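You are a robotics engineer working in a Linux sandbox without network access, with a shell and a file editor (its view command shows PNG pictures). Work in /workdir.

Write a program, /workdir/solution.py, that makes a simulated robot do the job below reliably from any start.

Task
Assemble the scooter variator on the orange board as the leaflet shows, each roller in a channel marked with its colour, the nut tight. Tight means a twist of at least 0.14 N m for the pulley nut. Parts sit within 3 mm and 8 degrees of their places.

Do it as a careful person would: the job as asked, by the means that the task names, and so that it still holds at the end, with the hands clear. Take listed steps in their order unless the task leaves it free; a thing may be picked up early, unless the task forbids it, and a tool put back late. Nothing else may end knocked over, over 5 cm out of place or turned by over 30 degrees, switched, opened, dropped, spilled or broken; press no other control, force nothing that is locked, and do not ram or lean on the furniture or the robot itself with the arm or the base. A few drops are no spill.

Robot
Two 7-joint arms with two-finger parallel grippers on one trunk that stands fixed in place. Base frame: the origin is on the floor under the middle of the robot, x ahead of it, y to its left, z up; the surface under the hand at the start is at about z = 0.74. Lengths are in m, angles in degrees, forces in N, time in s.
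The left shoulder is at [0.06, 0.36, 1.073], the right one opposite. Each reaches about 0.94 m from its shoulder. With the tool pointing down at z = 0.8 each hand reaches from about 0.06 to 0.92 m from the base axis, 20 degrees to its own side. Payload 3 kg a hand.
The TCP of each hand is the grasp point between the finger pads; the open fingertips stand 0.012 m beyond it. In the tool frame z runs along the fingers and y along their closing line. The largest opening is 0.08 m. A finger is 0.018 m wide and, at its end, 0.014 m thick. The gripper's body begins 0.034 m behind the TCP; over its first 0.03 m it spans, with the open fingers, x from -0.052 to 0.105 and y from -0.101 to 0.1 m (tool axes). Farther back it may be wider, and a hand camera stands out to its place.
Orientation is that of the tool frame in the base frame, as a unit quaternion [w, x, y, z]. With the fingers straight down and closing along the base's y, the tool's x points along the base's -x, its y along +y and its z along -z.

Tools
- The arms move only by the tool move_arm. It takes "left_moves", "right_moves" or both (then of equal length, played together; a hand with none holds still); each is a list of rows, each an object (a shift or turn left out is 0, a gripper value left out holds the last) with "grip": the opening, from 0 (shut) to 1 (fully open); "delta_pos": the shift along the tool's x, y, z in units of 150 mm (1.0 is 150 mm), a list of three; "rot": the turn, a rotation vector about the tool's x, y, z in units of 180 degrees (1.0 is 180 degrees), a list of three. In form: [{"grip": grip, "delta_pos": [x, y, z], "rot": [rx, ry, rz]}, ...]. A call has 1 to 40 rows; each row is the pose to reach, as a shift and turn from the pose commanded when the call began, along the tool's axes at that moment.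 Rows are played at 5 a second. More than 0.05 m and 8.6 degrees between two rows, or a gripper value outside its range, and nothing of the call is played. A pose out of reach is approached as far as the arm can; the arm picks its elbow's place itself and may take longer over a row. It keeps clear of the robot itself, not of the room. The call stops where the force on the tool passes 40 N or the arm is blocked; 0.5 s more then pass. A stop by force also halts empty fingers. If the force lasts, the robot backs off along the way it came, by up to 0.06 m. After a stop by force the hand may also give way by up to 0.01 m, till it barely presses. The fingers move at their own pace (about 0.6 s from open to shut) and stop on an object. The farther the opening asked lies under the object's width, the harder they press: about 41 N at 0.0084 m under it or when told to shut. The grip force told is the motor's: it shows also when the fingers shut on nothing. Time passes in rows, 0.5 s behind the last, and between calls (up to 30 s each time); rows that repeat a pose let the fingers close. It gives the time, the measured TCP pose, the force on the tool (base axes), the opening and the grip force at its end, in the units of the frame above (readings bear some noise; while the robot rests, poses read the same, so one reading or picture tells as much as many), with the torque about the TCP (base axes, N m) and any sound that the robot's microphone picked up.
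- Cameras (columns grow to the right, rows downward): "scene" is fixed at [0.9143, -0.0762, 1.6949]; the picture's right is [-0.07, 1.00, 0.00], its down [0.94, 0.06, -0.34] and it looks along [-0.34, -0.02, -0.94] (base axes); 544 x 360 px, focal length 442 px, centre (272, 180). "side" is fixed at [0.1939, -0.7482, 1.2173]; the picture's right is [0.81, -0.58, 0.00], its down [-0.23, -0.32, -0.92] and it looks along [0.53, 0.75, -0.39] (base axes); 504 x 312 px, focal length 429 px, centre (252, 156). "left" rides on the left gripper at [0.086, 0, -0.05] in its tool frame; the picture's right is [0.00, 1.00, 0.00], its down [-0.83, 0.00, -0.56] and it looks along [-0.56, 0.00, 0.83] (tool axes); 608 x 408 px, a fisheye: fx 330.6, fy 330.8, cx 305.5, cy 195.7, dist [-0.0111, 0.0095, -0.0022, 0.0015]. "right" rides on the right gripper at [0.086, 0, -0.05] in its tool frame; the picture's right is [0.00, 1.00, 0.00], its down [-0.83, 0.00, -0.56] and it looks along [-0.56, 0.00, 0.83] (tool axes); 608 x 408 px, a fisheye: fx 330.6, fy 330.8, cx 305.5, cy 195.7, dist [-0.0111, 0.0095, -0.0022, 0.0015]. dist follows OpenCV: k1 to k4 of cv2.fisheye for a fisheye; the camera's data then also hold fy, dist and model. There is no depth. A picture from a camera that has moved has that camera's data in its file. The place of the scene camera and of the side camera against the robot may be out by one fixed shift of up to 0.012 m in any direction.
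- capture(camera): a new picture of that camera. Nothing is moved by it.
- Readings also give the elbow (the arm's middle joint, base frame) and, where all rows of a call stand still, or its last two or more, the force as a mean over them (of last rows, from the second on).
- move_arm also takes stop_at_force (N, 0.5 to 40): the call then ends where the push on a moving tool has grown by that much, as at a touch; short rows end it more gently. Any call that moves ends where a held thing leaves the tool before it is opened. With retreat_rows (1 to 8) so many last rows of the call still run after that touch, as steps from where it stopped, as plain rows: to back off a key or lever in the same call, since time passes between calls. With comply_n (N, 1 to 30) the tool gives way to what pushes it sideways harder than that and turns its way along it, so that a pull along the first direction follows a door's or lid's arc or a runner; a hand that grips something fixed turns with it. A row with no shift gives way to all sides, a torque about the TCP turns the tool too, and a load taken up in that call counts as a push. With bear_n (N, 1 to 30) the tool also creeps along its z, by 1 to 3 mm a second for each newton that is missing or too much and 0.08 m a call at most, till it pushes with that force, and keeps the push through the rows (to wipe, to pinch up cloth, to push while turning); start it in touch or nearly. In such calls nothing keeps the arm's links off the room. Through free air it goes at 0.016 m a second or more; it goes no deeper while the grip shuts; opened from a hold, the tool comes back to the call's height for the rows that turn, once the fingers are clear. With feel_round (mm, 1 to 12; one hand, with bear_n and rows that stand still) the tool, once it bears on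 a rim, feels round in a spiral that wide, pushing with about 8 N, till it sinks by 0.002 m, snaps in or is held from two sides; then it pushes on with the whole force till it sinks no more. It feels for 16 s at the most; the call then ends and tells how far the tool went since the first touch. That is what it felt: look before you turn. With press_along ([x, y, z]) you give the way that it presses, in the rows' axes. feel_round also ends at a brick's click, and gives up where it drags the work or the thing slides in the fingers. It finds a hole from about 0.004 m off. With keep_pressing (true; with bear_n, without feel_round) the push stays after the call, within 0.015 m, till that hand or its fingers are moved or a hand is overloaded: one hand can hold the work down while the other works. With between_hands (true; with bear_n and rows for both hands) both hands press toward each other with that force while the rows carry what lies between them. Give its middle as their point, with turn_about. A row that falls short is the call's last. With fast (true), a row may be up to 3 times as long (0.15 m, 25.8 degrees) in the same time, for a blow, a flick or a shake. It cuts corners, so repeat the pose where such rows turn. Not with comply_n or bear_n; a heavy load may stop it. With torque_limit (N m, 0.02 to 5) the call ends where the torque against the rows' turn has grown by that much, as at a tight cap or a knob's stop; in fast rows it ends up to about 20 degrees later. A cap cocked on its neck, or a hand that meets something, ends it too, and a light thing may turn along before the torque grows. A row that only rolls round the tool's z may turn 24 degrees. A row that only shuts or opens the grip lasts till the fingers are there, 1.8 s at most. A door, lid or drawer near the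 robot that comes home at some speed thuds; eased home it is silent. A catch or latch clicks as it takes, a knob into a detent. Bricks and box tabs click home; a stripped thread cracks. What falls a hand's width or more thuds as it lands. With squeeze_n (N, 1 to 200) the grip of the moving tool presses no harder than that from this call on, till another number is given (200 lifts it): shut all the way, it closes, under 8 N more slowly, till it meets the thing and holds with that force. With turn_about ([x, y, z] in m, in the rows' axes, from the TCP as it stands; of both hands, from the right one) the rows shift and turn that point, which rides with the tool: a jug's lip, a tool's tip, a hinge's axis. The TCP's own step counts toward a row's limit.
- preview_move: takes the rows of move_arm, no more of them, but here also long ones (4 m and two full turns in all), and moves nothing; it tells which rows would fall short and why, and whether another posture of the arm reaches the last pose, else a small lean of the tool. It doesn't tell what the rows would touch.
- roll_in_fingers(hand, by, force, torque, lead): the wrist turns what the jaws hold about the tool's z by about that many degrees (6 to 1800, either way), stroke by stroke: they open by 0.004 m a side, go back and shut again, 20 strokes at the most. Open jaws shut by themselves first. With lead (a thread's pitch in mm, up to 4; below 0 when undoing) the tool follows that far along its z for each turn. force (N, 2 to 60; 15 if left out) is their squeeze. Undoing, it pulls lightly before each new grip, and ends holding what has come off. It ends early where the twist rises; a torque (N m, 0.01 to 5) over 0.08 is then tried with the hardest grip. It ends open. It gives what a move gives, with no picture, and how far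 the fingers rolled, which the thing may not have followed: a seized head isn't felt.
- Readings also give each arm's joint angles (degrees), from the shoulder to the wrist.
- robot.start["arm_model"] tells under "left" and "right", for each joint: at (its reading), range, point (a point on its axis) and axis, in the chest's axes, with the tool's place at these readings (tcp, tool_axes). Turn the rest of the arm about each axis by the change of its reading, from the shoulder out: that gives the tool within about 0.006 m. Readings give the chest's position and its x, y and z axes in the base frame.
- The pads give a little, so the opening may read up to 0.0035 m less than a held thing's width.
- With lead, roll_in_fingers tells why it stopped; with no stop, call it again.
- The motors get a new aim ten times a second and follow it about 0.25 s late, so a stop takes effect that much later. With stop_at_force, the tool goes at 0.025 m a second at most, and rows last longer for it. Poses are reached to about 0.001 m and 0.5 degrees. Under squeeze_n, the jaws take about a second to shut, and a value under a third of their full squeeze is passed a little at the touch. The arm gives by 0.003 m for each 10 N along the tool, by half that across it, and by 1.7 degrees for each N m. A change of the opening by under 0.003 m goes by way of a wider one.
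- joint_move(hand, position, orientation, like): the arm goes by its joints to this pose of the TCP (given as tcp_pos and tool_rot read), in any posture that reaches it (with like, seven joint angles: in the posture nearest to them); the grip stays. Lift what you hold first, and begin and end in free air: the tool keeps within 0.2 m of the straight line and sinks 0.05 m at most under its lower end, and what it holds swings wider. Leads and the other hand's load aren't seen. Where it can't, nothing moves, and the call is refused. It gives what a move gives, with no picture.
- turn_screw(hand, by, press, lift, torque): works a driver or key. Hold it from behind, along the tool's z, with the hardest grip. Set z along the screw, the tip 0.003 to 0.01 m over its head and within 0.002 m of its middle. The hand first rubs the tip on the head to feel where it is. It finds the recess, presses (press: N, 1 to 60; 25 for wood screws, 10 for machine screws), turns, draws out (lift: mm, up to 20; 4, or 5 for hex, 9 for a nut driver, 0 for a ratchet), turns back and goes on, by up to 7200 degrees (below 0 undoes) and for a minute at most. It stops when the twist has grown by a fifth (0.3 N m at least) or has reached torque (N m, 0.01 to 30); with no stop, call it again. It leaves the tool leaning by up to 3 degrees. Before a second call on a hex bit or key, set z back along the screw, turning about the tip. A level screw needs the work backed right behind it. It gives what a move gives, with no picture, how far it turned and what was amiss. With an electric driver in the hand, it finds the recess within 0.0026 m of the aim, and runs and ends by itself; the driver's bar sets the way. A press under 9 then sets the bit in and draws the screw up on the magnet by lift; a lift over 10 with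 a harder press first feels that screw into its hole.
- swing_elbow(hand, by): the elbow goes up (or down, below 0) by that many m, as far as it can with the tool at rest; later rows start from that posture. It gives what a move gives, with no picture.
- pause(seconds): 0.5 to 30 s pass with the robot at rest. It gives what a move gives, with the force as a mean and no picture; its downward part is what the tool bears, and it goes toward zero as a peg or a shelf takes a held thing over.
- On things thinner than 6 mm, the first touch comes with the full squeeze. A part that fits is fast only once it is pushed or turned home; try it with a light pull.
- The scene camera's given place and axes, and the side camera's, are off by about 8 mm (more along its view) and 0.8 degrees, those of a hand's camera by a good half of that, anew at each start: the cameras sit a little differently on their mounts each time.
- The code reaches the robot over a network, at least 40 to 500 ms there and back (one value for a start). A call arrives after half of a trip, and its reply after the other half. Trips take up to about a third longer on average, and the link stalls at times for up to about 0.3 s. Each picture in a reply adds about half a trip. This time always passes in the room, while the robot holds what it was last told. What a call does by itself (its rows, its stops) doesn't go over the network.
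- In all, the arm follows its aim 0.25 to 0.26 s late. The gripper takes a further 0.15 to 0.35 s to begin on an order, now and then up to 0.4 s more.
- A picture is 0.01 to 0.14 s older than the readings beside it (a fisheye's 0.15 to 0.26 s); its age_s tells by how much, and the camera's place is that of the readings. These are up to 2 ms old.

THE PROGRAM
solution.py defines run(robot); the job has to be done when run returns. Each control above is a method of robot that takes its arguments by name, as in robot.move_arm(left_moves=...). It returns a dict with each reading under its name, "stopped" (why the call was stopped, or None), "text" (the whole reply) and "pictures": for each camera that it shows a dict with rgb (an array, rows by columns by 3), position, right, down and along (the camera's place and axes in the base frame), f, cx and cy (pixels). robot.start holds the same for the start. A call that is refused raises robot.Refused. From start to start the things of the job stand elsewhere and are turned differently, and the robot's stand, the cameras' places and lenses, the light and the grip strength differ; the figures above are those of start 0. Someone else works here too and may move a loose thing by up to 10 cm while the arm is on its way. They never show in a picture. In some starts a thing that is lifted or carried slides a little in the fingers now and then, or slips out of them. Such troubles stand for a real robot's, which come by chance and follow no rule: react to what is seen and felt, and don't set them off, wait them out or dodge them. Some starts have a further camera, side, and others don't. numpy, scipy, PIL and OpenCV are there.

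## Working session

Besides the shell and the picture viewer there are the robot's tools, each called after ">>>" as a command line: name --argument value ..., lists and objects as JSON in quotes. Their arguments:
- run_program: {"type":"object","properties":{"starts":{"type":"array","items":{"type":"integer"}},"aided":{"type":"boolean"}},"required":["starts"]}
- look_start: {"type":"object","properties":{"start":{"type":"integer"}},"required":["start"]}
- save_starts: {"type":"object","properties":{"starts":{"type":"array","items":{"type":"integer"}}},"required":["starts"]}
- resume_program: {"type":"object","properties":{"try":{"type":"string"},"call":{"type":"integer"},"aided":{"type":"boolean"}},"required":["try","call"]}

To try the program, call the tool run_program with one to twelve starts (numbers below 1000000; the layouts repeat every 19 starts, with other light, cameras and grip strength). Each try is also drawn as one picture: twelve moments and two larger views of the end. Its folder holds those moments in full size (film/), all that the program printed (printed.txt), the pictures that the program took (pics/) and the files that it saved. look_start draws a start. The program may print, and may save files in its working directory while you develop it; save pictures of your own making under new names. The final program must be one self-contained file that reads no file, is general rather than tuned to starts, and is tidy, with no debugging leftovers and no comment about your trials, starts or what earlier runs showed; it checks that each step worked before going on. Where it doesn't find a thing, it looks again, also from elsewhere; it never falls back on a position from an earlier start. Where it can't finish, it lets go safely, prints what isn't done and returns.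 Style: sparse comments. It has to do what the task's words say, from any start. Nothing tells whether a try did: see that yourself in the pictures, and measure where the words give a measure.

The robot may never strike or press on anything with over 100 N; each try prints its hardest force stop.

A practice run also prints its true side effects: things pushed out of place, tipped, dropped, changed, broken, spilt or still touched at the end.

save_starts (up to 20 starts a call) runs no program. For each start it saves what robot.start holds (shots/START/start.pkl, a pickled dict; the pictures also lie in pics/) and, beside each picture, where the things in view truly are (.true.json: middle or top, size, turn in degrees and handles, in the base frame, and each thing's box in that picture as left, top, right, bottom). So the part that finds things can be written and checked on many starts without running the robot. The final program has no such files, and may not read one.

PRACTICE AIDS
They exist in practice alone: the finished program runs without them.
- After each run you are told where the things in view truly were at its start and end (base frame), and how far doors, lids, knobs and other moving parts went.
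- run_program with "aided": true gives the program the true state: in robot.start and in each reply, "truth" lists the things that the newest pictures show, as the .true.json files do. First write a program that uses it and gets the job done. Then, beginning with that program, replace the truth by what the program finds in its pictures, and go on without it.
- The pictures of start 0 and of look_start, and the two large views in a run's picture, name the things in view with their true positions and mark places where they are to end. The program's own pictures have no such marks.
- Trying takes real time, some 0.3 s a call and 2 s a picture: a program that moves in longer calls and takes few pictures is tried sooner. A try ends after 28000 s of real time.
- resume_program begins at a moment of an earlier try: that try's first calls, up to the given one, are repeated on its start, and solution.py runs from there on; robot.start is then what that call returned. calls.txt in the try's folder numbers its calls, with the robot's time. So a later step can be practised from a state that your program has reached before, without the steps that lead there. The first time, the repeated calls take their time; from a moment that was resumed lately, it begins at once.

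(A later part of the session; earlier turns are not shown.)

```bash
cd /workdir && cat dev/build.sh && cat dev/src/1_geometry.py dev/src/2_vision.py
```

```text
#!/bin/bash
# usage: build.sh [extra dev files]
cd /workdir && cat dev/src/*.py > solution.py
for f in "$@"; do cat "dev/$f" >> solution.py; done
python3 -m py_compile solution.py && rm -rf __pycache__ && wc -l solution.py
"""Assembles a scooter variator: rollers, sleeve, slide guides, ramp plate, washer and nut.

Every part is found in the hand cameras' pictures by fitting its edges, and is checked in the
fingers and again in its seat. Poses are 4 x 4 matrices in metres; shapes are drawn in millimetres.
"""
from collections import Counter
from functools import cached_property, lru_cache
from itertools import islice, product

import cv2
import numpy as np

MM = 0.001
X, Y, Z = EYE = np.eye(3)
TABLE = 0.74
BOARD_TOP = TABLE + 0.012


def unit(v):
    return v / np.maximum(np.linalg.norm(v, axis=-1, keepdims=True), 1e-12)


def rotation(vector):
    return cv2.Rodrigues(np.array(vector, float))[0]


def rotation_vector(R):
    return cv2.Rodrigues(np.array(R, float))[0].ravel()


def turn(axis, degrees):
    return rotation(np.asarray(axis) * np.radians(degrees))


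def frame(R=EYE, p=(0, 0, 0)):
    T = np.eye(4)
    T[:3, :3], T[:3, 3] = R, p
    return T


def shifted(T, by):
    return frame(T[:3, :3], T[:3, 3] + by)


def inverse(T):
    return frame(T[:3, :3].T, -T[:3, :3].T @ T[:3, 3])


def apply(T, points):
    return points @ T[:3, :3].T + T[:3, 3]


def distance(A, B):
    return np.linalg.norm(A[:3, 3] - B[:3, 3])


def dot(a, b):
    return (a * b).sum(-1)


def angle(a, b):
    return np.degrees(np.arccos(np.clip(dot(unit(a), unit(b)), -1, 1)))


def twist_between(A, B):
    """The angle of the rotation from one pose to the other."""
    return np.degrees(np.arccos(np.clip(((A[:3, :3] * B[:3, :3]).sum() - 1) / 2, -1, 1)))


def bearing(a, b, axis):
    """The angle from a to b about the axis."""
    return np.degrees(np.arctan2(dot(np.cross(a, b), axis), dot(a, b)))


def swing(a, b):
    """The smallest rotation that takes direction a to direction b."""
    return turn(unit(np.cross(a, b)), angle(a, b))


def grid(*axes):
    return np.stack(np.meshgrid(*axes, indexing="ij"), -1).reshape(-1, len(axes))


def span(low, high, step):
    return np.linspace(low, high, int(np.ceil((high - low) / step)) + 1)


# ---------------------------------------------------------------- shapes

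class Tube:
    def __init__(self, inner, outer, bottom, top):
        self.inner, self.outer, self.bottom, self.top = inner * MM, outer * MM, bottom * MM, top * MM

    def blocks(self, points, eye, grow):
        d = eye - points
        dz = np.where(np.abs(d[:, 2]) < 1e-9, 1e-9, d[:, 2])
        a, b = (self.bottom - grow - points[:, 2]) / dz, (self.top + grow - points[:, 2]) / dz
        near, far = np.maximum(np.minimum(a, b), 0), np.minimum(np.maximum(a, b), 1)
        p, d = points[:, :2], d[:, :2]
        closest = np.clip(-(p * d).sum(1) / ((d * d).sum(1) + 1e-12), near, far)
        least, first, last = (np.hypot(*(p + d * t[:, None]).T) for t in (closest, near, far))
        return (near < far) & (least < self.outer + grow) & (np.maximum(first, last) > self.inner - grow)

    def cloud(self, step):
        rings = [(r, z) for r in span(self.inner, self.outer, step) for z in (self.bottom, self.top)]
        rings += [(self.outer, z) for z in span(self.bottom, self.top, step)]
        angles = [span(0, 2 * np.pi, step / max(r, step)) for r, _ in rings]
        return np.vstack([np.c_[r * np.cos(a), r * np.sin(a), np.full(len(a), z)]
                          for (r, z), a in zip(rings, angles)])


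class Box:
    def __init__(self, xs, ys, zs, yaw=0):
        self.low, self.high = np.sort(np.array([xs, ys, zs], float), axis=1).T * MM
        self.R = turn(Z, yaw)

    def blocks(self, points, eye, grow):
        p, d = points @ self.R, (eye - points) @ self.R
        d = np.where(np.abs(d) < 1e-9, 1e-9, d)
        a, b = (self.low - grow - p) / d, (self.high + grow - p) / d
        return np.maximum(np.minimum(a, b).max(1), 0) < np.minimum(np.maximum(a, b).min(1), 1)

    def cloud(self, step):
        axes = [span(low, high, step) for low, high in zip(self.low, self.high)]
        faces = [grid(*[a[[0, -1]] if i == k else a for i, a in enumerate(axes)]) for k in range(3)]
        return np.vstack(faces) @ self.R.T


class Rider:
    """A shape that rides on another one and hides some of it."""

    def __init__(self, shape, pose):
        self.shape, self.pose = shape, pose

    def blocks(self, points, eye, grow):
        return self.shape.hides(self.pose, points, eye, grow)

    def cloud(self, step):
        return apply(self.pose, np.vstack([solid.cloud(step) for solid in self.shape.solids]))


def line(a, b, step=2.5):
    """Edge samples as rows of (point, tangent)."""
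    a, b = np.array(a, float), np.array(b, float)
    n = max(2, round(np.linalg.norm(b - a) / step))
    s = (np.arange(n)[:, None] + 0.75) / (n + 0.5)
    return np.hstack([(a + (b - a) * s) * MM, np.tile(unit(b - a), (n, 1))])


def circle(r, z, step=2.5):
    a = np.linspace(0, 2 * np.pi, round(2 * np.pi * r / step), endpoint=False)
    return np.c_[r * MM * np.cos(a), r * MM * np.sin(a), np.full(len(a), z * MM), -np.sin(a), np.cos(a), 0 * a]


def polygon(corners, z, step=2.5):
    return np.vstack([line((*a, z), (*b, z), step) for a, b in zip(corners, corners[1:] + corners[:1])])


def prism(corners, bottom, top):
    uprights = [line((*c, bottom), (*c, top)) for c in corners]
    return np.vstack([polygon(corners, bottom), polygon(corners, top)] + uprights)


def placed(edges, T):
    return np.hstack([apply(T, edges[:, :3]), edges[:, 3:] @ T[:3, :3].T])


def around(edges, yaws):
    return np.vstack([placed(np.vstack(edges), frame(turn(Z, yaw))) for yaw in yaws])


class Shape:
    """Solids for sight lines and clearance, sharp edges, and barrels (radius, bottom, top) for outlines."""

    def __init__(self, solids, edges=(np.zeros((0, 6)),), barrels=()):
        self.solids, self.edges, self.barrels = solids, np.vstack(edges), barrels

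    @cached_property
    def cloud(self):
        return np.vstack([s.cloud(1.2 * MM) for s in self.solids]).astype(np.float32)

    @cached_property
    def sparse_cloud(self):
        return np.vstack([s.cloud(4 * MM) for s in self.solids])

    @cached_property
    def radius(self):
        return np.linalg.norm(self.sparse_cloud, axis=1).max()

    def hides(self, pose, points, eye, grow):
        back = inverse(pose)
        points, eye = apply(back, points), apply(back, eye)
        hidden = np.zeros(len(points), bool)
        for solid in self.solids:
            hidden |= solid.blocks(points, eye, grow)
        return hidden

    def outline(self, pose, eye):
        """The edges that the shape itself leaves in sight of the eye, in the base frame."""
        local = apply(inverse(pose), eye)
        edges = [self.edges]
        for r, bottom, top in self.barrels:
            if np.hypot(*local[:2]) > 2 * r * MM:
                for side in (1, -1):
                    a = np.arctan2(local[1], local[0]) + side * np.arccos(r * MM / np.hypot(*local[:2]))
                    edges.append(line((r * np.cos(a), r * np.sin(a), bottom), (r * np.cos(a), r * np.sin(a), top)))
        edges = placed(np.vstack(edges), pose)
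        return edges[~self.hides(pose, edges[:, :3], eye, -0.15 * MM)]


def ring(inner, outer, half):
    edges = [circle(r, z) for r in (inner, outer) for z in (-half, half)]
    return Shape([Tube(inner, outer, -half, half)], edges, [(outer, -half, half)])


THIRDS = (0, 120, 240)
SIXTHS = range(30, 390, 60)
MARK = frame(turn(Y, -37.6), (53 * MM, 0, 63.3 * MM))
SHAFT_TOP = 104 * MM


def pulley_shape():
    """The origin is under the middle of the stand, and x points to the rib that is square to it."""
    channel = [placed(circle(4.6, 0), MARK)]
    rib = [line((43, -7.2, 73), (43, 7.2, 73), 4), line((52, 0, 90), (64, 0, 90), 4)]
    for s in (1, -1):
        channel += [line((20, s * 10.2, 60), (48, s * 10.2, 60), 4), line((50, s * 10.2, 61), (61, s * 10.2, 69.3), 4)]
        rib += [line((44, s * 7.2, 72), (64, s * 7.2, 72), 4)]
        rib += [line((r, s * 2.1, 73), (r, s * 2.1, 87), 4) for r in (51, 64)]
    edges = [circle(64.9, 70, 4), circle(61.9, 70, 4), circle(19, 62, 4), circle(13.3, 62, 4), circle(5.3, 104, 3),
             circle(64.9, 45, 8), around(channel, SIXTHS), around(rib, THIRDS),
             polygon([(60, 67.5), (-60, 67.5), (-60, -67.5), (60, -67.5)], 16, 8)]
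    solids = [Box((-60, 60), (-67.5, 67.5), (0, 16)), Tube(0, 64.9, 45, 60), Tube(61.9, 64.9, 60, 70),
              Tube(13.3, 19, 60, 62), Tube(0, 6.9, 60, 102.5), Tube(0, 5.3, 102.5, 104)]
    for yaw in THIRDS:
        solids += [Box((43, 64), (-7.2, 7.2), (60, 71.5), yaw), Box((43, 44), (-7.2, 7.2), (71.5, 74.3), yaw),
                   Box((51, 64), (-2.1, 2.1), (71.5, 89), yaw)]
    return Shape(solids, edges, [(6.9, 64, 100)])


def guide_shape():
    """The slot opens toward +x."""
    corners = [(-6.6, -7.2), (6.6, -7.2), (6.6, -2.7), (-0.9, -2.7), (-0.9, 2.7), (6.6, 2.7), (6.6, 7.2), (-6.6, 7.2)]
    solids = [Box((-6.6, -0.9), (-7.2, 7.2), (-7.5, 7.5))]
    solids += [Box((-6.6, 6.6), (s * 2.7, s * 7.2), (-7.5, 7.5)) for s in (1, -1)]
    return Shape(solids, [prism(corners, -7.5, 7.5)])


def plate_shape():
    """The origin is in the middle of the underside, and x points to a notch."""
    rim = circle(58.5, 3, 4)
    notch = [line((43.9, -7.8, 3), (43.9, 7.8, 3), 2)] + [line((43.9, y, 3), (55.5, y, 3), 2) for y in (-7.8, 7.8)]
    edges = [rim[np.abs((bearing(X, rim[:, :3], Z) + 60) % 120 - 60) > 11], around(notch, THIRDS), circle(14.7, 13), circle(7.3, 13)]
    return Shape([Tube(7.3, 58.5, 0, 3), Tube(7.3, 14.7, 3, 13)], edges, [(14.7, 4, 12)])


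def nut_shape():
    """x points to a corner."""
    corners = [(10.85 * np.cos(a), 10.85 * np.sin(a)) for a in np.arange(6) * np.pi / 3]
    return Shape([Tube(7.05, 9.5, -5.4, 5.4)] + [Box((7.05, 9.4), (-5.4, 5.4), (-5.4, 5.4), yaw) for yaw in SIXTHS],
                 [prism(corners, -5.4, 5.4), circle(7.05, 5.4), circle(7.05, -5.4)])


def board_shape():
    """The origin is in the middle of the top face, the long side runs along y; with its pegs, rails and cradles."""
    solids = [Box((-90, -80), (-130, -120), (0, 14)), Box((-89, -81), (-254, -246), (0, 5)),
              Box((-104, -66), (-194.5, -185.5), (0, 9))]
    solids += [Box((3, 87), (y - 3, y + 3), (0, 9)) for y in (-200, -150)]
    solids += [Box((x + s - 2.5, x + s + 2.5), (y - 11, y + 11), (0, 3))
               for x in (-70, 0) for y in (129, 187, 245) for s in (-10, 10)]
    return Shape(solids, [polygon(BOARD_CORNERS, 0, 8)])


BOARD_CORNERS = [(135, 290), (-135, 290), (-135, -290), (135, -290)]
PULLEY, GUIDE, PLATE, NUT, BOARD = pulley_shape(), guide_shape(), plate_shape(), nut_shape(), board_shape()
ROLLER, SLEEVE, WASHER = ring(4.5, 11.5, 9), ring(7.9, 12, 22), ring(7.7, 14.4, 1.5)


def fingers(gap):
    half = gap / MM / 2
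    return Shape([box for s in (1, -1) for box in (
        Box((-9, 9), (s * half, s * (half + 14)), (-7, 12)),
        Box((-10, 10), (s * half, s * (half + 20)), (-18, -7)),
        Box((-10.5, 10.5), (s * (half + 4), s * (half + 27)), (-36, -18)))])


class Body:
    def __init__(self, shape, pose):
        self.shape, self.pose = shape, pose

    @property
    def place(self):
        return self.pose[:3, 3]


# ---------------------------------------------------------------- pictures

NOMINAL_MOUNT = frame(np.array([[0, -0.8269, -0.5624], [1, 0, 0], [0, -0.5624, 0.8269]]), (0.086, 0, -0.05))
BINS = 8
LOOSE = np.array([0.01, 0.01, 0.01, 0.3, 0.3, 0.3])


class View:
    """A hand camera's picture. Its mount is shared with the arm, so a later calibration holds for it too."""

    def __init__(self, picture, tool, gap, mount):
        self.rgb = np.ascontiguousarray(picture["rgb"][..., :3])
        self.focal = np.array([picture["f"], picture.get("fy", picture["f"])])
        self.centre = np.array([picture["cx"], picture["cy"]])
        self.dist = picture.get("dist")
        self.size = np.array(self.rgb.shape[1::-1])
        self.tool, self.mount = tool, mount
        self.fingers = Body(fingers(gap), tool)

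    @property
    def camera(self):
        return self.tool @ self.mount

    @property
    def eye(self):
        return self.camera[:3, 3]

    def pixels(self, local):
        r = np.hypot(local[..., 0], local[..., 1]) + 1e-12
        theta = np.arctan2(r, local[..., 2])
        if self.dist is None:
            bent = np.tan(np.minimum(theta, 1.5))
        else:
            bent = theta * np.polyval([*self.dist[::-1], 1], np.minimum(theta * theta, 2))
        return local[..., :2] * (bent / r)[..., None] * self.focal + self.centre

    def project(self, points):
        return self.pixels(apply(inverse(self.camera), points))

    def sees(self, points, others=(), border=4):
        uv = self.project(points)
        seen = ((uv > border) & (uv < self.size - 1 - border)).all(1)
        eye = self.eye
        if seen.any():
            seen &= ~self.fingers.shape.hides(self.tool, points, eye, 0.6 * MM)
            middle = points.mean(0)
            extent = np.linalg.norm(points - middle, axis=1).max()
            for body in others:
                if np.linalg.norm(np.cross(body.place - eye, unit(middle - eye))) < body.shape.radius + extent:
                    seen &= ~body.shape.hides(body.pose, points, eye, -0.3 * MM)
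        return seen

    def sample(self, uv, image=None):
        uv = np.asarray(uv, np.float32)
        return cv2.remap(self.rgb if image is None else image, uv[..., 0], uv[..., 1], cv2.INTER_LINEAR,
                         borderMode=cv2.BORDER_REPLICATE)

    def colours(self, points):
        return self.sample(self.project(points)[None])[0].astype(float)

    @cached_property
    def unhidden(self):
        """A mask of the pixels that don't show the fingers."""
        mask = np.full(self.rgb.shape[:2], 255, np.uint8)
        for solid in self.fingers.shape.solids:
            corners = self.project(apply(self.tool, grid(*np.c_[solid.low - 2 * MM, solid.high + 2 * MM])))
            cv2.fillConvexPoly(mask, cv2.convexHull(np.clip(corners, -2000, 2000).astype(np.int32)), 0)
        mask[[0, -1]] = mask[:, [0, -1]] = 0
        return mask

    @cached_property
    def responses(self):
        """For each of BINS directions, how clearly an edge with that normal passes near each pixel."""
        image = cv2.GaussianBlur(self.rgb.astype(np.float32), (0, 0), 0.7)
        level = cv2.blur(image.max(2), (5, 5))[..., None] + 25
        gx, gy = (cv2.Sobel(image, cv2.CV_32F, *d, scale=1 / 8) / level for d in ((1, 0), (0, 1)))
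        xx, xy, yy = (gx * gx).sum(2), (gx * gy).sum(2), (gy * gy).sum(2)
        strength = np.sqrt(xx + yy) + 1e-6
        crest = np.clip(3 * strength / cv2.dilate(strength, np.ones((3, 3))) - 1.7, 0, 1)
        weight = crest / (strength + 0.04) / strength
        maps = []
        for a in np.arange(BINS) * 2 * np.pi / BINS:
            agreement = np.maximum((xx - yy) * np.cos(a) + 2 * xy * np.sin(a) - 0.4 * strength ** 2, 0) / 0.6
            response = cv2.dilate((255 * agreement * weight).astype(np.uint8), np.ones((3, 3)))
            maps.append(cv2.GaussianBlur(response, (0, 0), 0.8))
        return np.array(maps)

    def normals(self, edges):
        uv = self.project(edges[:, :3])
        along = unit(self.project(edges[:, :3] + edges[:, 3:] * 1e-4) - uv)
        return uv, np.c_[-along[:, 1], along[:, 0]]

    def edge_offsets(self, uv, normal, width):
        """How far along each normal the picture has an edge, in pixels, and how clear it is (0 to 1)."""
        steps = np.arange(-width - 1.5, width + 1.51, 0.5)
        path = uv[:, None] + steps[:, None] * normal[:, None]
        along = np.c_[normal[:, 1], -normal[:, 0]][:, None]
        image = self.rgb.astype(np.float32)
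        left, middle, right = (self.sample(path + k * along, image) for k in (-1, 0, 1))
        profile = (left + middle + right) / 3
        level = (profile[:, 3:] + profile[:, :-3]).max(2) / 2 + 25
        slope = np.linalg.norm(profile[:, 3:] - profile[:, :-3], axis=2) / 1.5
        sideways = np.linalg.norm((right - left)[:, 2:-1] + (right - left)[:, 1:-2], axis=2) / 4
        clear = np.maximum(slope - sideways, 0) / level
        clear = (clear ** 2 / (clear ** 2 + 0.03 ** 2))[:, 1:-1]
        steps = (steps[3:] + steps[:-3])[1:-1] / 2
        before, here, after = slope[:, :-2], slope[:, 1:-1], slope[:, 2:]
        merit = (here >= before) * (here >= after) * clear * np.exp(-0.5 * (steps / width) ** 2)
        best = np.arange(len(uv)), merit.argmax(1)
        bend = np.minimum(before[best] - 2 * here[best] + after[best], -1e-6)
        offset = steps[best[1]] + np.clip(0.25 * (before[best] - after[best]) / bend, -0.25, 0.25)
        return offset, clear[best] * (merit[best] > 0)


class Fit:
    """A pose, the share of its visible edges that the pictures show, and how many edge samples were visible."""

    def __init__(self, pose, quality=0.0, count=0):
        self.pose, self.quality, self.count = pose, quality, count

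    @property
    def evidence(self):
        return (self.quality - 0.3) * self.count


def visible_edges(shape, pose, view, others):
    edges = shape.outline(pose, view.eye)
    edges = edges[np.abs((unit(edges[:, :3] - view.eye) * edges[:, 3:]).sum(1)) < 0.95]
    return edges[view.sees(edges[:, :3], others)] if len(edges) else edges


def refine(shape, start, views, others=(), widths=(4, 2.5, 1.5, 1.5), spread=LOOSE, axes=EYE):
    """Moves the shape onto the pictures' edges; spread says how far it may stray from start, along the axes."""
    x, pose, fit = np.zeros(6), start, Fit(start)
    for width in widths:
        slopes, offsets, weights = [], [], []
        for view in views:
            edges = visible_edges(shape, pose, view, others)
            if len(edges) < 4:
                continue
            uv, normal = view.normals(edges)
            offset, weight = view.edge_offsets(uv, normal, width)
            pull = np.stack([((view.project(edges[:, :3] + 1e-4 * a) - uv) * normal).sum(1) for a in axes.T], 1) / 1e-4
            slopes.append(np.hstack([pull, np.cross((edges[:, :3] - pose[:3, 3]) @ axes, pull)]))
            offsets.append(offset)
            weights.append(weight)
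        if not slopes:
            return Fit(pose)
        J, offset, weight = np.vstack(slopes), np.concatenate(offsets), np.concatenate(weights)
        step = np.zeros(6)
        for scale in (width, width / 2, width / 3, width / 3):
            w = weight / (1 + ((offset - J @ step) / scale) ** 2) ** 2
            step = np.linalg.solve((J.T * w) @ J + np.diag(spread ** -2), (J.T * w) @ offset - x / spread ** 2)
        x += step
        pose = frame(rotation(axes @ step[3:]) @ pose[:3, :3], start[:3, 3] + axes @ x[:3])
        fit = Fit(pose, np.mean(weight * np.exp(-0.5 * ((offset - J @ step) / 0.8) ** 2)), len(offset))
    return fit


def scan(shape, poses, shifts, views, others=(), keep=3, thin=1):
    """Tries each pose at each shift and returns the few that meet the most edges."""
    poses = list(poses)
    scores = np.zeros((len(poses), len(shifts)), np.float32)
    for view in views:
        place = poses[0][:3, 3]
        moves = np.round(view.project(place + shifts) - view.project(place)).astype(np.int32)
        moves = moves[:, 1] * view.size[0] + moves[:, 0]
        outlines = [shape.outline(pose, view.eye)[::thin] for pose in poses]
        owner = np.repeat(np.arange(len(poses)), [len(o) for o in outlines])
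        edges = np.vstack(outlines)
        seen = view.sees(edges[:, :3], others)
        if not seen.any():
            continue
        uv, normal = view.normals(edges[seen])
        bins = np.round(np.arctan2(normal[:, 1], normal[:, 0]) / np.pi * BINS).astype(np.int32) % BINS
        uv = np.round(uv).astype(np.int32)
        index = (bins * view.size[1] + uv[:, 1]) * view.size[0] + uv[:, 0]
        for k in range(len(poses)):
            mine = index[owner[seen] == k]
            scores[k] += view.responses.take(mine[:, None] + moves, mode="clip").sum(0) / 255 - 0.25 * len(mine)
    order = np.argsort(-scores.max(1))[:keep]
    return [shifted(poses[k], shifts[scores[k].argmax()]) for k in order]


def best_fit(shape, poses, views, others=(), **options):
    return max((refine(shape, pose, views, others, **options) for pose in poses), key=lambda fit: fit.evidence)


class Sheet:
    """A level grid over the table, to lay pictures out on."""

    def __init__(self, low, high, step):
        self.low, self.step = np.array(low, float), step
        self.xs, self.ys = (np.arange(a, b, step) for a, b in zip(low, high))
        self.shape = len(self.xs), len(self.ys)

    def pixels(self, view, z):
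        points = grid(self.xs, self.ys, [z])
        uv = view.project(points).reshape(*self.shape, 2)
        return uv, (view.sample(uv, view.unhidden) > 250).astype(np.float32)

    def peaks(self, values, apart, count):
        size = 2 * round(apart / self.step) + 1
        rows, columns = np.nonzero((values == cv2.dilate(values, np.ones((size, size)))) & (values > 0))
        order = np.argsort(-values[rows, columns])[:count]
        return [(np.array([self.xs[i], self.ys[j]]), values[i, j]) for i, j in zip(rows[order], columns[order])]


WORKSPACE = np.array([(0.28, -0.6), (0.98, 0.6)])


def find_discs(views, radius, z, count, area=WORKSPACE):
    """The likeliest middles of level circles of that radius at that height."""
    sheet = Sheet(*area, 2 * MM)
    n = round(radius / sheet.step) + 5
    u, v = np.mgrid[-n:n + 1, -n:n + 1].astype(np.float32)
    band = np.exp(-0.5 * ((np.hypot(u, v) - radius / sheet.step) / 1.5) ** 2)
    phase = 2 * np.arctan2(v, u)
    total = np.zeros(sheet.shape, np.float32)
    for view in views:
        uv, seen = sheet.pixels(view, z)
        image = view.sample(uv, cv2.GaussianBlur(view.rgb, (0, 0), 0.8)).astype(np.float32)
        level = cv2.blur(image.max(2), (5, 5))[..., None] + 25
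        gu, gv = (cv2.Sobel(image, cv2.CV_32F, *d, scale=1 / 8) / level for d in ((0, 1), (1, 0)))
        weight = cv2.erode(seen, np.ones((3, 3))) / ((gu * gu + gv * gv).sum(2) + 0.05 ** 2)
        total += cv2.filter2D((gu * gu - gv * gv).sum(2) * weight, -1, band * np.cos(phase))
        total += cv2.filter2D(2 * (gu * gv).sum(2) * weight, -1, band * np.sin(phase))
    return [np.append(xy, z) for xy, _ in sheet.peaks(total, 0.02, count)]


def nearby(place, reach):
    return np.array([place[:2] - reach, place[:2] + reach])


def clearest(views, place, count, others=()):
    """The views that show a place best."""
    probes = place + np.vstack([EYE, -EYE[:2]]) * 8 * MM
    views = [v for v in views if v.sees(probes, others, border=10).mean() > 0.7]
    return sorted(views, key=lambda v: np.linalg.norm(v.eye - place))[:count]


def level_shifts(reach, step, heights=(0,)):
    return grid(span(-reach, reach, step), span(-reach, reach, step), heights)


def climb(shape, fit, views, others=(), enough=0.62, tries=25):
    """Shakes a poor fit loose from the wrong edges."""
    dice = np.random.default_rng(0)
    for _ in range(tries):
        if fit.quality > enough:
            break
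        jolt = frame(rotation(dice.normal(0, 0.06, 3)), dice.normal(0, 0.02 * shape.radius, 3))
        middle = frame(p=shape.edges[:, :3].mean(0))
        start = fit.pose @ middle @ jolt @ inverse(middle)
        start = shifted(start, unit(views[0].eye - start[:3, 3]) * dice.normal(0, 0.05 * shape.radius))
        trial = refine(shape, start, views, others, widths=(6, 4, 3, 2, 1.5))
        if trial.evidence > fit.evidence:
            fit = max(trial, refine(shape, trial.pose, views, others), key=lambda f: f.evidence)
    return fit


def find_pulley(views, area=WORKSPACE, shape=PULLEY, others=()):
    best = Fit(np.eye(4))
    for rim in find_discs(views, 63.5 * MM, BOARD_TOP + 68 * MM, 3, area):
        near = clearest(views, rim, 2, others) or views[-2:]
        poses = [frame(turn(Z, yaw), rim - 68 * MM * Z) for yaw in range(0, 120, 5)]
        starts = scan(shape, poses, level_shifts(8 * MM, 2 * MM, (-6 * MM, 2 * MM)), near, others, keep=3, thin=2)
        fit = best_fit(shape, starts, near, others, widths=(8, 6, 4, 3, 2, 1.5), spread=LOOSE * 2)
        for tries in (12, 20):
            sixths = [fit.pose @ frame(turn(Z, yaw)) for yaw in range(0, 360, 60)]
            fit = climb(shape, best_fit(shape, sixths, near, others, widths=(2, 1.5)), near, others, tries=tries)
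        if fit.count > 100 and fit.quality > best.quality:
            best = fit
        if best.quality > 0.5:
            break
    return best


def calibrate(mount, views, poses):
    """Corrects the camera's mount so that the pulley, as fitted in each view alone, stands in one place.

    Returns the pulley's pose and the largest error that remains, in pixels.
    """
    marks = np.vstack([circle(60, 66, 60)[:, :3], [[0, 0, 0.1], [0, 0, 0.05]]])
    seen = [view.project(apply(pose, marks)) for view, pose in zip(views, poses)]
    pose = poses[-1]

    def nudged(T, x):
        return T @ frame(rotation(x[3:]), x[:3])

    def errors(x):
        points = apply(nudged(pose, x[6:]), marks)
        cameras = [view.tool @ nudged(mount, x[:6]) for view in views]
        return np.concatenate([(v.pixels(apply(inverse(c), points)) - uv).ravel() for v, c, uv in zip(views, cameras, seen)])

    x = np.zeros(12)
    for _ in range(6):
        e = errors(x)
        J = np.stack([(errors(x + 1e-5 * d) - e) / 1e-5 for d in np.eye(12)], 1)
        x -= np.linalg.solve(J.T @ J + 100 * np.diag([1] * 6 + [0] * 6), J.T @ e)
    return nudged(mount, x[:6]), nudged(pose, x[6:]), np.abs(errors(x)).max()
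```

```bash
cd /workdir && cat dev/src/3_room.py dev/src/4_arm.py dev/src/5_parts.py
```

```text
# ---------------------------------------------------------------- room

FLOOR_PLAN = Sheet((0.1, -0.8), (1.2, 0.8), 1 * MM)
HAND = Shape([Box((-52, 52), (-101, 101), (-110, -34)), Box((52, 105), (-32, 32), (-100, -34)), Tube(0, 65, -280, -110)])
HAND_CLOUD = np.vstack([solid.cloud(step * MM) for solid, step in zip(HAND.solids, (8, 8, 16))])


@lru_cache(maxsize=None)
def finger_cloud(gap_mm):
    return np.vstack([solid.cloud(2.5 * MM) for solid in fingers(gap_mm * MM).solids])


def cells(points):
    index = np.round((points[..., :2] - FLOOR_PLAN.low) / FLOOR_PLAN.step).astype(np.int32)
    return np.clip(index[..., 0], 0, FLOOR_PLAN.shape[0] - 1), np.clip(index[..., 1], 0, FLOOR_PLAN.shape[1] - 1)


class Terrain:
    """The height of whatever stands on the table. With a floor, the hand also keeps over things not yet seen."""

    def __init__(self, ground, bodies, floor=0.0):
        self.heights, self.floor = ground.copy(), floor
        for body in bodies:
            points = apply(body.pose, body.shape.cloud)
            np.maximum.at(self.heights, cells(points), points[:, 2].astype(np.float32))
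        self.widened = {}

    def under(self, points, margin):
        """The highest thing within margin (mm) of each point."""
        if margin not in self.widened:
            size = 2 * margin + 1
            outline = cv2.MORPH_ELLIPSE if 1 < margin < 6 else cv2.MORPH_RECT
            self.widened[margin] = cv2.dilate(self.heights, cv2.getStructuringElement(outline, (size, size)))
        return self.widened[margin][cells(points)]

    def room(self, points, margin):
        return (points[:, 2] - self.under(points, margin)).min()

    def clearance(self, tool, gap, margin, load=None):
        """How far the hand, with what it holds, could sink before it met something."""
        tips, body = apply(tool, finger_cloud(round(gap / MM))), apply(tool, HAND_CLOUD)
        rooms = [self.room(tips, margin), self.room(body, margin + 5) - 4 * MM, tips[:, 2].min() - self.floor]
        if load is not None:
            rooms.append(self.room(apply(tool @ load.pose, load.shape.sparse_cloud), margin + 1))
        return min(rooms)

    def shades(self, place, eye):
        """Whether something stands between the place and the eye."""
        ray = place + unit(eye - place) * np.arange(0.015, np.linalg.norm(eye - place), 0.002)[:, None]
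        return self.room(ray, 3) < 0


def stereo_points(left, right):
    """The points that two views from side by side show."""
    across = unit(right.eye - left.eye)
    down = unit(np.cross(left.camera[:3, 2], across))
    focal, widest = 220, 112
    v, u = np.mgrid[-180:200, -330 - widest:330]
    rays = np.dstack([u / focal, v / focal, np.ones(u.shape)]) @ np.array([across, down, np.cross(across, down)])
    images, masks = [], []
    for view in (left, right):
        uv = view.pixels(rays @ view.camera[:3, :3])
        images.append(view.sample(uv, cv2.GaussianBlur(view.rgb, (0, 0), 0.8)))
        masks.append(cv2.erode(view.sample(uv, view.unhidden), np.ones((9, 9))) > 250)
    matcher = cv2.StereoSGBM_create(16, widest - 16, 5, P1=600, P2=4800, disp12MaxDiff=1, uniquenessRatio=12,
                                    speckleWindowSize=300, speckleRange=1, mode=cv2.STEREO_SGBM_MODE_HH)
    disparity = matcher.compute(*images) / 16
    match = np.clip(np.arange(u.shape[1]) - disparity.astype(int), 0, u.shape[1] - 1)
    good = (disparity > 17) & masks[0] & np.take_along_axis(masks[1], match, 1)
    return left.eye + rays[good] * (np.linalg.norm(right.eye - left.eye) * focal / disparity[good, None])


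def background(pairs, pulley):
    """The heights of the bulky things on the table, the pulley left out."""
    coarse = 8
    heights = np.full(-(-np.array(FLOOR_PLAN.shape) // coarse), TABLE, np.float32)
    for pair in pairs:
        points = stereo_points(*pair)
        points = points[(points[:, 2] > TABLE + 0.032) & (points[:, 2] < 1.04)]
        points = points[(np.linalg.norm(points[:, :2] - pulley[:2, 3], axis=1) > 0.085) | (points[:, 2] > pulley[2, 3] + 0.12)]
        rows, columns = (index // coarse for index in cells(points))
        top, count = np.zeros_like(heights), np.zeros_like(heights)
        np.maximum.at(top, (rows, columns), points[:, 2])
        np.add.at(count, (rows, columns), 1)
        heights = np.maximum(heights, cv2.medianBlur(top * (count > 2), 3))
    _, labels, blobs, _ = cv2.connectedComponentsWithStats((heights > TABLE).astype(np.uint8))
    heights[blobs[labels, cv2.CC_STAT_AREA] < 50] = TABLE
    heights = cv2.morphologyEx(heights, cv2.MORPH_CLOSE, np.ones((5, 5)))
    return np.kron(heights, np.ones((coarse, coarse), np.float32))[:FLOOR_PLAN.shape[0], :FLOOR_PLAN.shape[1]]


# ---------------------------------------------------------------- arms

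DOWN = np.diag([-1.0, 1.0, -1.0])
OPEN = 0.08
UPPER_ARM, FOREARM, LONGEST_STRETCH = 0.3266, 0.3928, 0.708
WIDEST_TWIST = 140
TIGHT = 0.21


class Trouble(Exception):
    """A step didn't go as planned and may be tried again; place is where things need another look."""

    def __init__(self, message, place=None):
        super().__init__(message)
        self.place = place


def attitude(yaw, tilt=0):
    """The fingers point down; a positive tilt raises the camera's side of the hand."""
    return turn(Z, yaw) @ DOWN @ turn(Y, tilt)


def lean(poses):
    return angle(poses[..., :3, 2], -Z)


def from_quaternion(q):
    w, v = q[0], np.array(q[1:], float)
    return rotation(unit(v) * 2 * np.arctan2(np.linalg.norm(v), w))


def between(a, b, share):
    spin = rotation_vector(b[:3, :3] @ a[:3, :3].T)
    return frame(rotation(spin * share) @ a[:3, :3], a[:3, 3] + (b - a)[:3, 3] * share)


def steps_between(a, b, length):
    """Poses from a to b, one for each row; the rows are short where they sink toward the things on the table."""
    sinking = min(a[2, 3], TABLE + 0.17) - b[2, 3]
    if sinking > 0 and a[2, 3] > TABLE + 0.19:
        middle = between(a, b, 1 - sinking / (a - b)[2, 3])
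        return steps_between(a, shifted(middle, 1e-6 * Z), length) + steps_between(middle, b, length)
    n = max(1, int(np.ceil(max(distance(a, b) / length, twist_between(a, b) / 8, sinking / 0.008) - 1e-3)))
    return [between(a, b, s) for s in np.arange(1, n + 1) / n]


class Arm:
    def __init__(self, robot, side):
        self.robot, self.side = robot, side
        self.sign = 1 if side == "left" else -1
        self.reading = robot.start
        first_joint = np.array(robot.start["arm_model"][side]["point"][0])
        self.shoulder = robot.start["chest position"] + first_joint @ np.array(robot.start["chest axes"])
        self.rest = frame(DOWN, (0.44, self.sign * 0.48, 1.07))
        self.mount = NOMINAL_MOUNT.copy()
        self.calibrated = False
        self.aim = self.pose
        self.load = None
        self.jammed = False
        self.failures = []

    @property
    def pose(self):
        return frame(from_quaternion(self.reading[self.side + "_tool_rot"]), self.reading[self.side + "_tcp_pos"])

    @property
    def gap(self):
        return self.reading[self.side + "_finger_gap"]

    @property
    def cramped(self):
        """Whether the elbow has wandered far from its place over the arm."""
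        return abs(self.reading[self.side + "_joint angles"][2]) > 35

    def straighten(self):
        try:
            self.reading = self.robot.joint_move(hand=self.side, position=self.rest[:3, 3].tolist(),
                                                 orientation=[0, 0, 1, 0], like=[-17, -25, 0, 145, 0, 60, 0])
        except self.robot.Refused:
            self.reading = self.robot.swing_elbow(hand=self.side, by=0.3)
        self.aim = self.pose

    def heading(self, places):
        return np.degrees(np.arctan2(places[..., 1] - self.shoulder[1], places[..., 0] - self.shoulder[0]))

    def twist(self, poses):
        """How far the wrist is turned from the middle of its range."""
        yaw = np.degrees(np.arctan2(-poses[..., 1, 0] - poses[..., 0, 1], poses[..., 1, 1] - poses[..., 0, 0]))
        return (yaw - self.heading(poses[..., :3, 3]) + 45 * self.sign + 180) % 360 - 180

    def twisted(self, place, twist, axis=-Z):
        return frame(swing(-Z, axis) @ attitude(self.heading(place) + twist - 45 * self.sign), place)

    def wrist(self, poses):
        """With the elbow over the arm: how far the wrist is from the shoulder, and its three joints' angles."""
        x, z = poses[..., :3, 0], poses[..., :3, 2]
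        offset = poses[..., :3, 3] - 0.207 * z - self.shoulder
        hinge = unit(np.cross(Z, offset))
        for _ in range(3):
            centre = offset - 0.088 * unit(np.cross(z, hinge))
            stretch = np.linalg.norm(centre, axis=-1, keepdims=True)
            dip = np.arccos(np.clip((stretch ** 2 + FOREARM ** 2 - UPPER_ARM ** 2) / (2 * stretch * FOREARM), -1, 1)) + 0.21
            side = unit(np.cross(Z, centre))
            forearm = (np.cos(dip) * centre + np.sin(dip) * np.cross(side, centre)) / stretch
            hinge = unit(np.cross(forearm, z))
            hinge *= np.sign(dot(hinge, side))[..., None]
        return (stretch[..., 0], bearing(side, hinge, forearm), bearing(forearm, z, hinge),
                (bearing(np.cross(hinge, z), x, -z) + 45 * self.sign + 180) % 360 - 180)

    def strain(self, poses):
        """A cost for each pose that grows toward the arm's limits, and is infinite beyond them."""
        stretch, roll, bend, twist = self.wrist(poses)
        roll, twist = np.abs(roll), np.maximum(np.abs(twist), np.abs(self.twist(poses)) - 15)
        cost = (lean(poses) / 25) ** 2 + np.maximum(stretch - 0.67, 0) / 0.02 + np.maximum(twist - 110, 0) / 30
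        cost += np.maximum(15 - bend, 0) / 15 + np.maximum(roll - 35, 0) / 20
        for failed in self.failures:
            cost += 8 * np.exp(-(((poses - failed)[..., :3, :] / (0.5, 0.5, 0.5, 0.07)) ** 2).sum((-1, -2)))
        beyond = (stretch > LONGEST_STRETCH) | (stretch < 0.25) | (twist > WIDEST_TWIST) | (bend < -18) | (roll > 70)
        return np.where(beyond, np.inf, cost)

    def sweep(self, start, end):
        """Poses from start to end, turning the way that the wrist can go."""
        twists = self.twist(np.array([start, end]))
        n = int(max(distance(start, end) / 0.03, abs(twists[1] - twists[0]) / 7, angle(start[:3, 2], end[:3, 2]) / 7)) + 1
        blends = [start + (end - start) * s for s in np.arange(n + 1) / n]
        return [self.twisted(T[:3, 3], twist, T[:3, 2]) for T, twist in zip(blends, np.linspace(*twists, n + 1))]

    def rows(self, poses):
        local = [inverse(self.aim) @ pose for pose in poses]
        return [{"delta_pos": (T[:3, 3] / 0.15).tolist(), "rot": (rotation_vector(T[:3, :3]) / np.pi).tolist()}
                for T in local]

    def call(self, control, **arguments):
        try:
            self.reading = getattr(self.robot, control)(**arguments)
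        except self.robot.Refused as refusal:
            raise Trouble(f"the {self.side} arm refused a move: {refusal}")
        if self.load and self.gap < 4 * MM:
            name, self.load, self.aim = self.load.kind.name, None, self.pose
            raise Trouble(f"the {name} slipped out of the fingers", self.aim[:3, 3])
        return self.reading["stopped"]

    def follow(self, poses, step=0.045, gap=None, settle=0, **options):
        """Goes through the poses, and returns why it was stopped, if it was."""
        path = [p for a, b in zip([self.aim] + poses, poses) for p in steps_between(a, b, step)]
        path += path[-1:] * settle
        while path:
            count = next((k for k, p in enumerate(path[:40]) if twist_between(p, self.aim) > 160), 40)
            batch, path = path[:count], path[count:]
            rows = self.rows(batch)
            if gap is not None:
                rows = [dict(row, grip=float(np.clip(gap / OPEN, 0, 1))) for row in rows]
            stopped = self.call("move_arm", **{self.side + "_moves": rows}, **options)
            here, there = self.pose, batch[-1]
            self.aim = frame((there if twist_between(here, there) < 0.8 else here)[:3, :3],
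                             (here if stopped or distance(here, there) > 2.5 * MM else there)[:3, 3])
            if stopped or not options and (distance(here, there) > 0.01 or twist_between(here, there) > 3):
                return stopped or "out of reach"
        return None

    def go(self, poses, **options):
        stopped = self.follow(poses, **options)
        if stopped:
            self.failures.append(poses[-1])
            raise Trouble(f"the {self.side} arm was stopped: {stopped}", None if stopped == "out of reach" else self.aim[:3, 3])

    def slide(self, by, **options):
        return self.follow([shifted(self.aim, by)], **options)

    def align(self, target, within):
        """Creeps onto the target, till the error along each of its axes is within so many mm."""
        for gain in (1, 0.7, 0.6, 0.6, 0.5, 0.5, 0.5, 0.5):
            here = self.pose
            shift = (target - here)[:3, 3]
            spin = rotation_vector(target[:3, :3] @ here[:3, :3].T)
            if (np.abs(shift @ target[:3, :3]) < np.array(within) * MM).all() and np.linalg.norm(spin) < 0.006:
                return
            self.go([frame(rotation(spin * gain) @ self.aim[:3, :3], self.aim[:3, 3] + shift * gain)])
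        if distance(self.pose, target) > 2.5 * MM or twist_between(self.pose, target) > 1.5:
            self.failures.append(target)
            raise Trouble(f"the {self.side} arm doesn't get to its place")

    def grip(self, gap):
        self.follow([self.aim], gap=gap, settle=2)

    def roll(self, degrees, lead):
        """Turns the nut between the fingers; returns how far they rolled and whether it got tight."""
        stopped = self.call("roll_in_fingers", hand=self.side, by=degrees, lead=float(lead), force=20, torque=TIGHT)
        self.aim = self.pose
        return self.reading.get("fingers rolled", 0), "torque asked" in str(stopped)

    def look(self):
        self.call("pause", seconds=0.5)
        picture = self.robot.capture(camera=self.side)["pictures"][self.side]
        return View(picture, self.pose, self.gap, self.mount)


# ---------------------------------------------------------------- parts

FINGERTIP = 12 * MM
ALL_ROUND = range(0, 360, 15)
FLIP = turn(X, 180)


class Hold:
    """A family of grips: the lines along which the fingers close, the points that they close on,
    and how far (mm) the fingertips may reach past those points, best first."""

    def __init__(self, lines, width, depths, seats=True, points=((0, 0, 0),), sideways=(0,), cost=0.0):
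        self.lines, self.width, self.depths, self.seats = lines, width * MM, depths, seats
        self.points, self.sideways, self.cost = np.array(points) * MM, sideways, cost

    def grips(self, shape):
        for closing in self.lines:
            toward = -Z if abs(closing[2]) < 0.5 else unit(np.cross(closing, Y))
            base = np.c_[np.cross(closing, toward), closing, toward]
            for tilt, point, (rank, depth), side in product(range(0, 360, 10), self.points, enumerate(self.depths), self.sideways):
                R = base @ turn(Y, tilt)
                tool = frame(R, point - R @ (side * MM, 0, FINGERTIP - depth * MM))
                x, y, z = apply(inverse(tool), shape.sparse_cloud).T
                width = 2 * np.abs(y[(np.abs(x) < 10 * MM) & (z < FINGERTIP + MM)]).max()
                if width < self.width + 7 * MM and z.min() > -28 * MM:
                    yield tool, width, self.cost + 0.3 * rank + abs(side) / 5, self.seats


def across(yaws):
    return [turn(Z, yaw) @ X for yaw in yaws]


class Kind:
    """A sort of part. It rests on one of its faces, given by their normals; a round part also on its side."""

    def __init__(self, name, shape, yaws, holds, faces, wanted, drop, flips=True, steepest=35, within=(0.5, 0.5, 1.2),
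                 tint="plain"):
        self.name, self.shape, self.holds, self.drop, self.steepest = name, shape, holds, drop * MM, steepest
        self.faces, self.wanted, self.within = np.array(faces), np.array(wanted), within
        self.tint = tint
        self.round = yaws is ALL_ROUND
        turns = [turn(Z, yaw) for yaw in (range(0, 360, 5) if self.round else yaws)]
        self.symmetries = np.array([frame(R @ F) for R in turns for F in ([EYE, FLIP] if flips else [EYE])])

    @cached_property
    def grips(self):
        """Tool poses in the part's frame, with the width held, a cost, and whether the grip serves to seat it."""
        return [np.array(column) for column in zip(*(grip for hold in self.holds for grip in hold.grips(self.shape)))]

    def like(self, pose, model):
        """The same pose, described as nearly like the model as the part's symmetry allows."""
        options = pose @ self.symmetries
        return options[np.einsum("nij,ij->n", options[:, :3, :3], model[:3, :3]).argmax()]

    def tidy(self, pose):
        """Describes a round part that lies on its side with its x level."""
        axis = pose[:3, 2]
        if not self.round or abs(axis[2]) > 0.9:
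            return pose
        x = unit(np.cross(Z, axis))
        return frame(np.c_[x, np.cross(axis, x), axis], pose[:3, 3])


ENDS = [Z, -Z]
RIM = across(range(0, 360, 5))
ROLLER_HOLDS = [Hold(ENDS, 18, (-6,)), Hold(ENDS, 18, (3, -2, -6), seats=False, sideways=(0, -7, 7)),
                Hold(across(ALL_ROUND), 23, (5, 7, 3.5), seats=False, sideways=(0, -5, 5))]
YELLOW_ROLLER, BLUE_ROLLER = (Kind(f"{colour} roller", ROLLER, ALL_ROUND, ROLLER_HOLDS, ENDS + RIM, RIM,
                                   drop=9.6, within=(1, 0.3, 1.2), tint=colour)
                              for colour in ("yellow", "blue"))
DRIVE_SLEEVE = Kind("drive sleeve", SLEEVE, ALL_ROUND,
                    [Hold(across(ALL_ROUND), 24, (5, 8), points=[(0, 0, 16), (0, 0, -16)]),
                     Hold(across(ALL_ROUND), 24, (5, 8), seats=False), Hold(ENDS, 44, (5, 8, 3), seats=False)],
                    ENDS + RIM, ENDS + RIM, drop=48, steepest=65)
SLIDE_GUIDE = Kind("slide guide", GUIDE, [0],
                   [Hold([Y, -Y], 14.4, (4.5, 3, 1.5), sideways=(0, -4, 4, -7, 7)),
                    Hold([X, -X] + ENDS, 14.4, (4.5, 3, 1.5), seats=False, sideways=(0, -4, 4, -7, 7)),
                    Hold(across([a + b for a in range(0, 360, 90) for b in (-30, -15, 15, 30)]), 14.4, (4.5, 2.5),
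                         seats=False, sideways=(0, -4, 4), cost=2)],
                   ENDS + across(range(0, 360, 90)), ENDS, drop=3, steepest=25, within=(0.8, 0.3, 1.2))
RAMP_PLATE = Kind("ramp plate", PLATE, THIRDS, [Hold(across(ALL_ROUND), 29.4, (3.5, 2, 0.5), points=[(0, 0, 8)])],
                  [-Z], [-Z], drop=5, flips=False, tint=None)
THICK_WASHER = Kind("washer", WASHER, ALL_ROUND, [Hold(across(ALL_ROUND), 28.8, (4, 2.5, 0.7))], ENDS, ENDS, drop=9)
PULLEY_NUT = Kind("nut", NUT, range(0, 360, 60),
                  [Hold(across(SIXTHS), 19, (3.5, 2)), Hold(ENDS, 10.8, (4, 2), seats=False),
                   Hold(across(SIXTHS), 19, (3.5, 2), seats=False, sideways=(-4, 4))],
                  ENDS + across(SIXTHS), ENDS, drop=4, steepest=2.5)
KINDS = RAMP_PLATE, YELLOW_ROLLER, BLUE_ROLLER, SLIDE_GUIDE, DRIVE_SLEEVE, THICK_WASHER, PULLEY_NUT


class Part(Body):
    def __init__(self, kind, pose):
        super().__init__(kind.shape, pose)
        self.kind = kind


class Seat:
    """Where a part belongs, in the pulley's frame."""

    def __init__(self, kind, pose):
        self.kind, self.pose, self.filled = kind, pose, False


def on_pulley(yaw, radius, height, R=EYE):
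    return frame(turn(Z, yaw)) @ frame(R, (radius * MM, 0, height * MM))


def make_seats(channels):
    """The seats, grouped in the order of the leaflet's steps. The yellow channels are listed first."""
    lying = turn(X, 90)
    rollers = [[Seat(kind, on_pulley(yaw, 31.3, 61.5, lying)) for yaw in yaws]
               for kind, yaws in ((YELLOW_ROLLER, channels[:3]), (BLUE_ROLLER, channels[3:]))]
    return rollers + [[Seat(DRIVE_SLEEVE, on_pulley(0, 0, 51))],
                      [Seat(SLIDE_GUIDE, on_pulley(yaw, 51.6, 79)) for yaw in THIRDS],
                      [Seat(RAMP_PLATE, on_pulley(0, 0, 73.3))],
                      [Seat(THICK_WASHER, on_pulley(0, 0, 87.8))],
                      [Seat(PULLEY_NUT, on_pulley(0, 0, 94.7))]]
```

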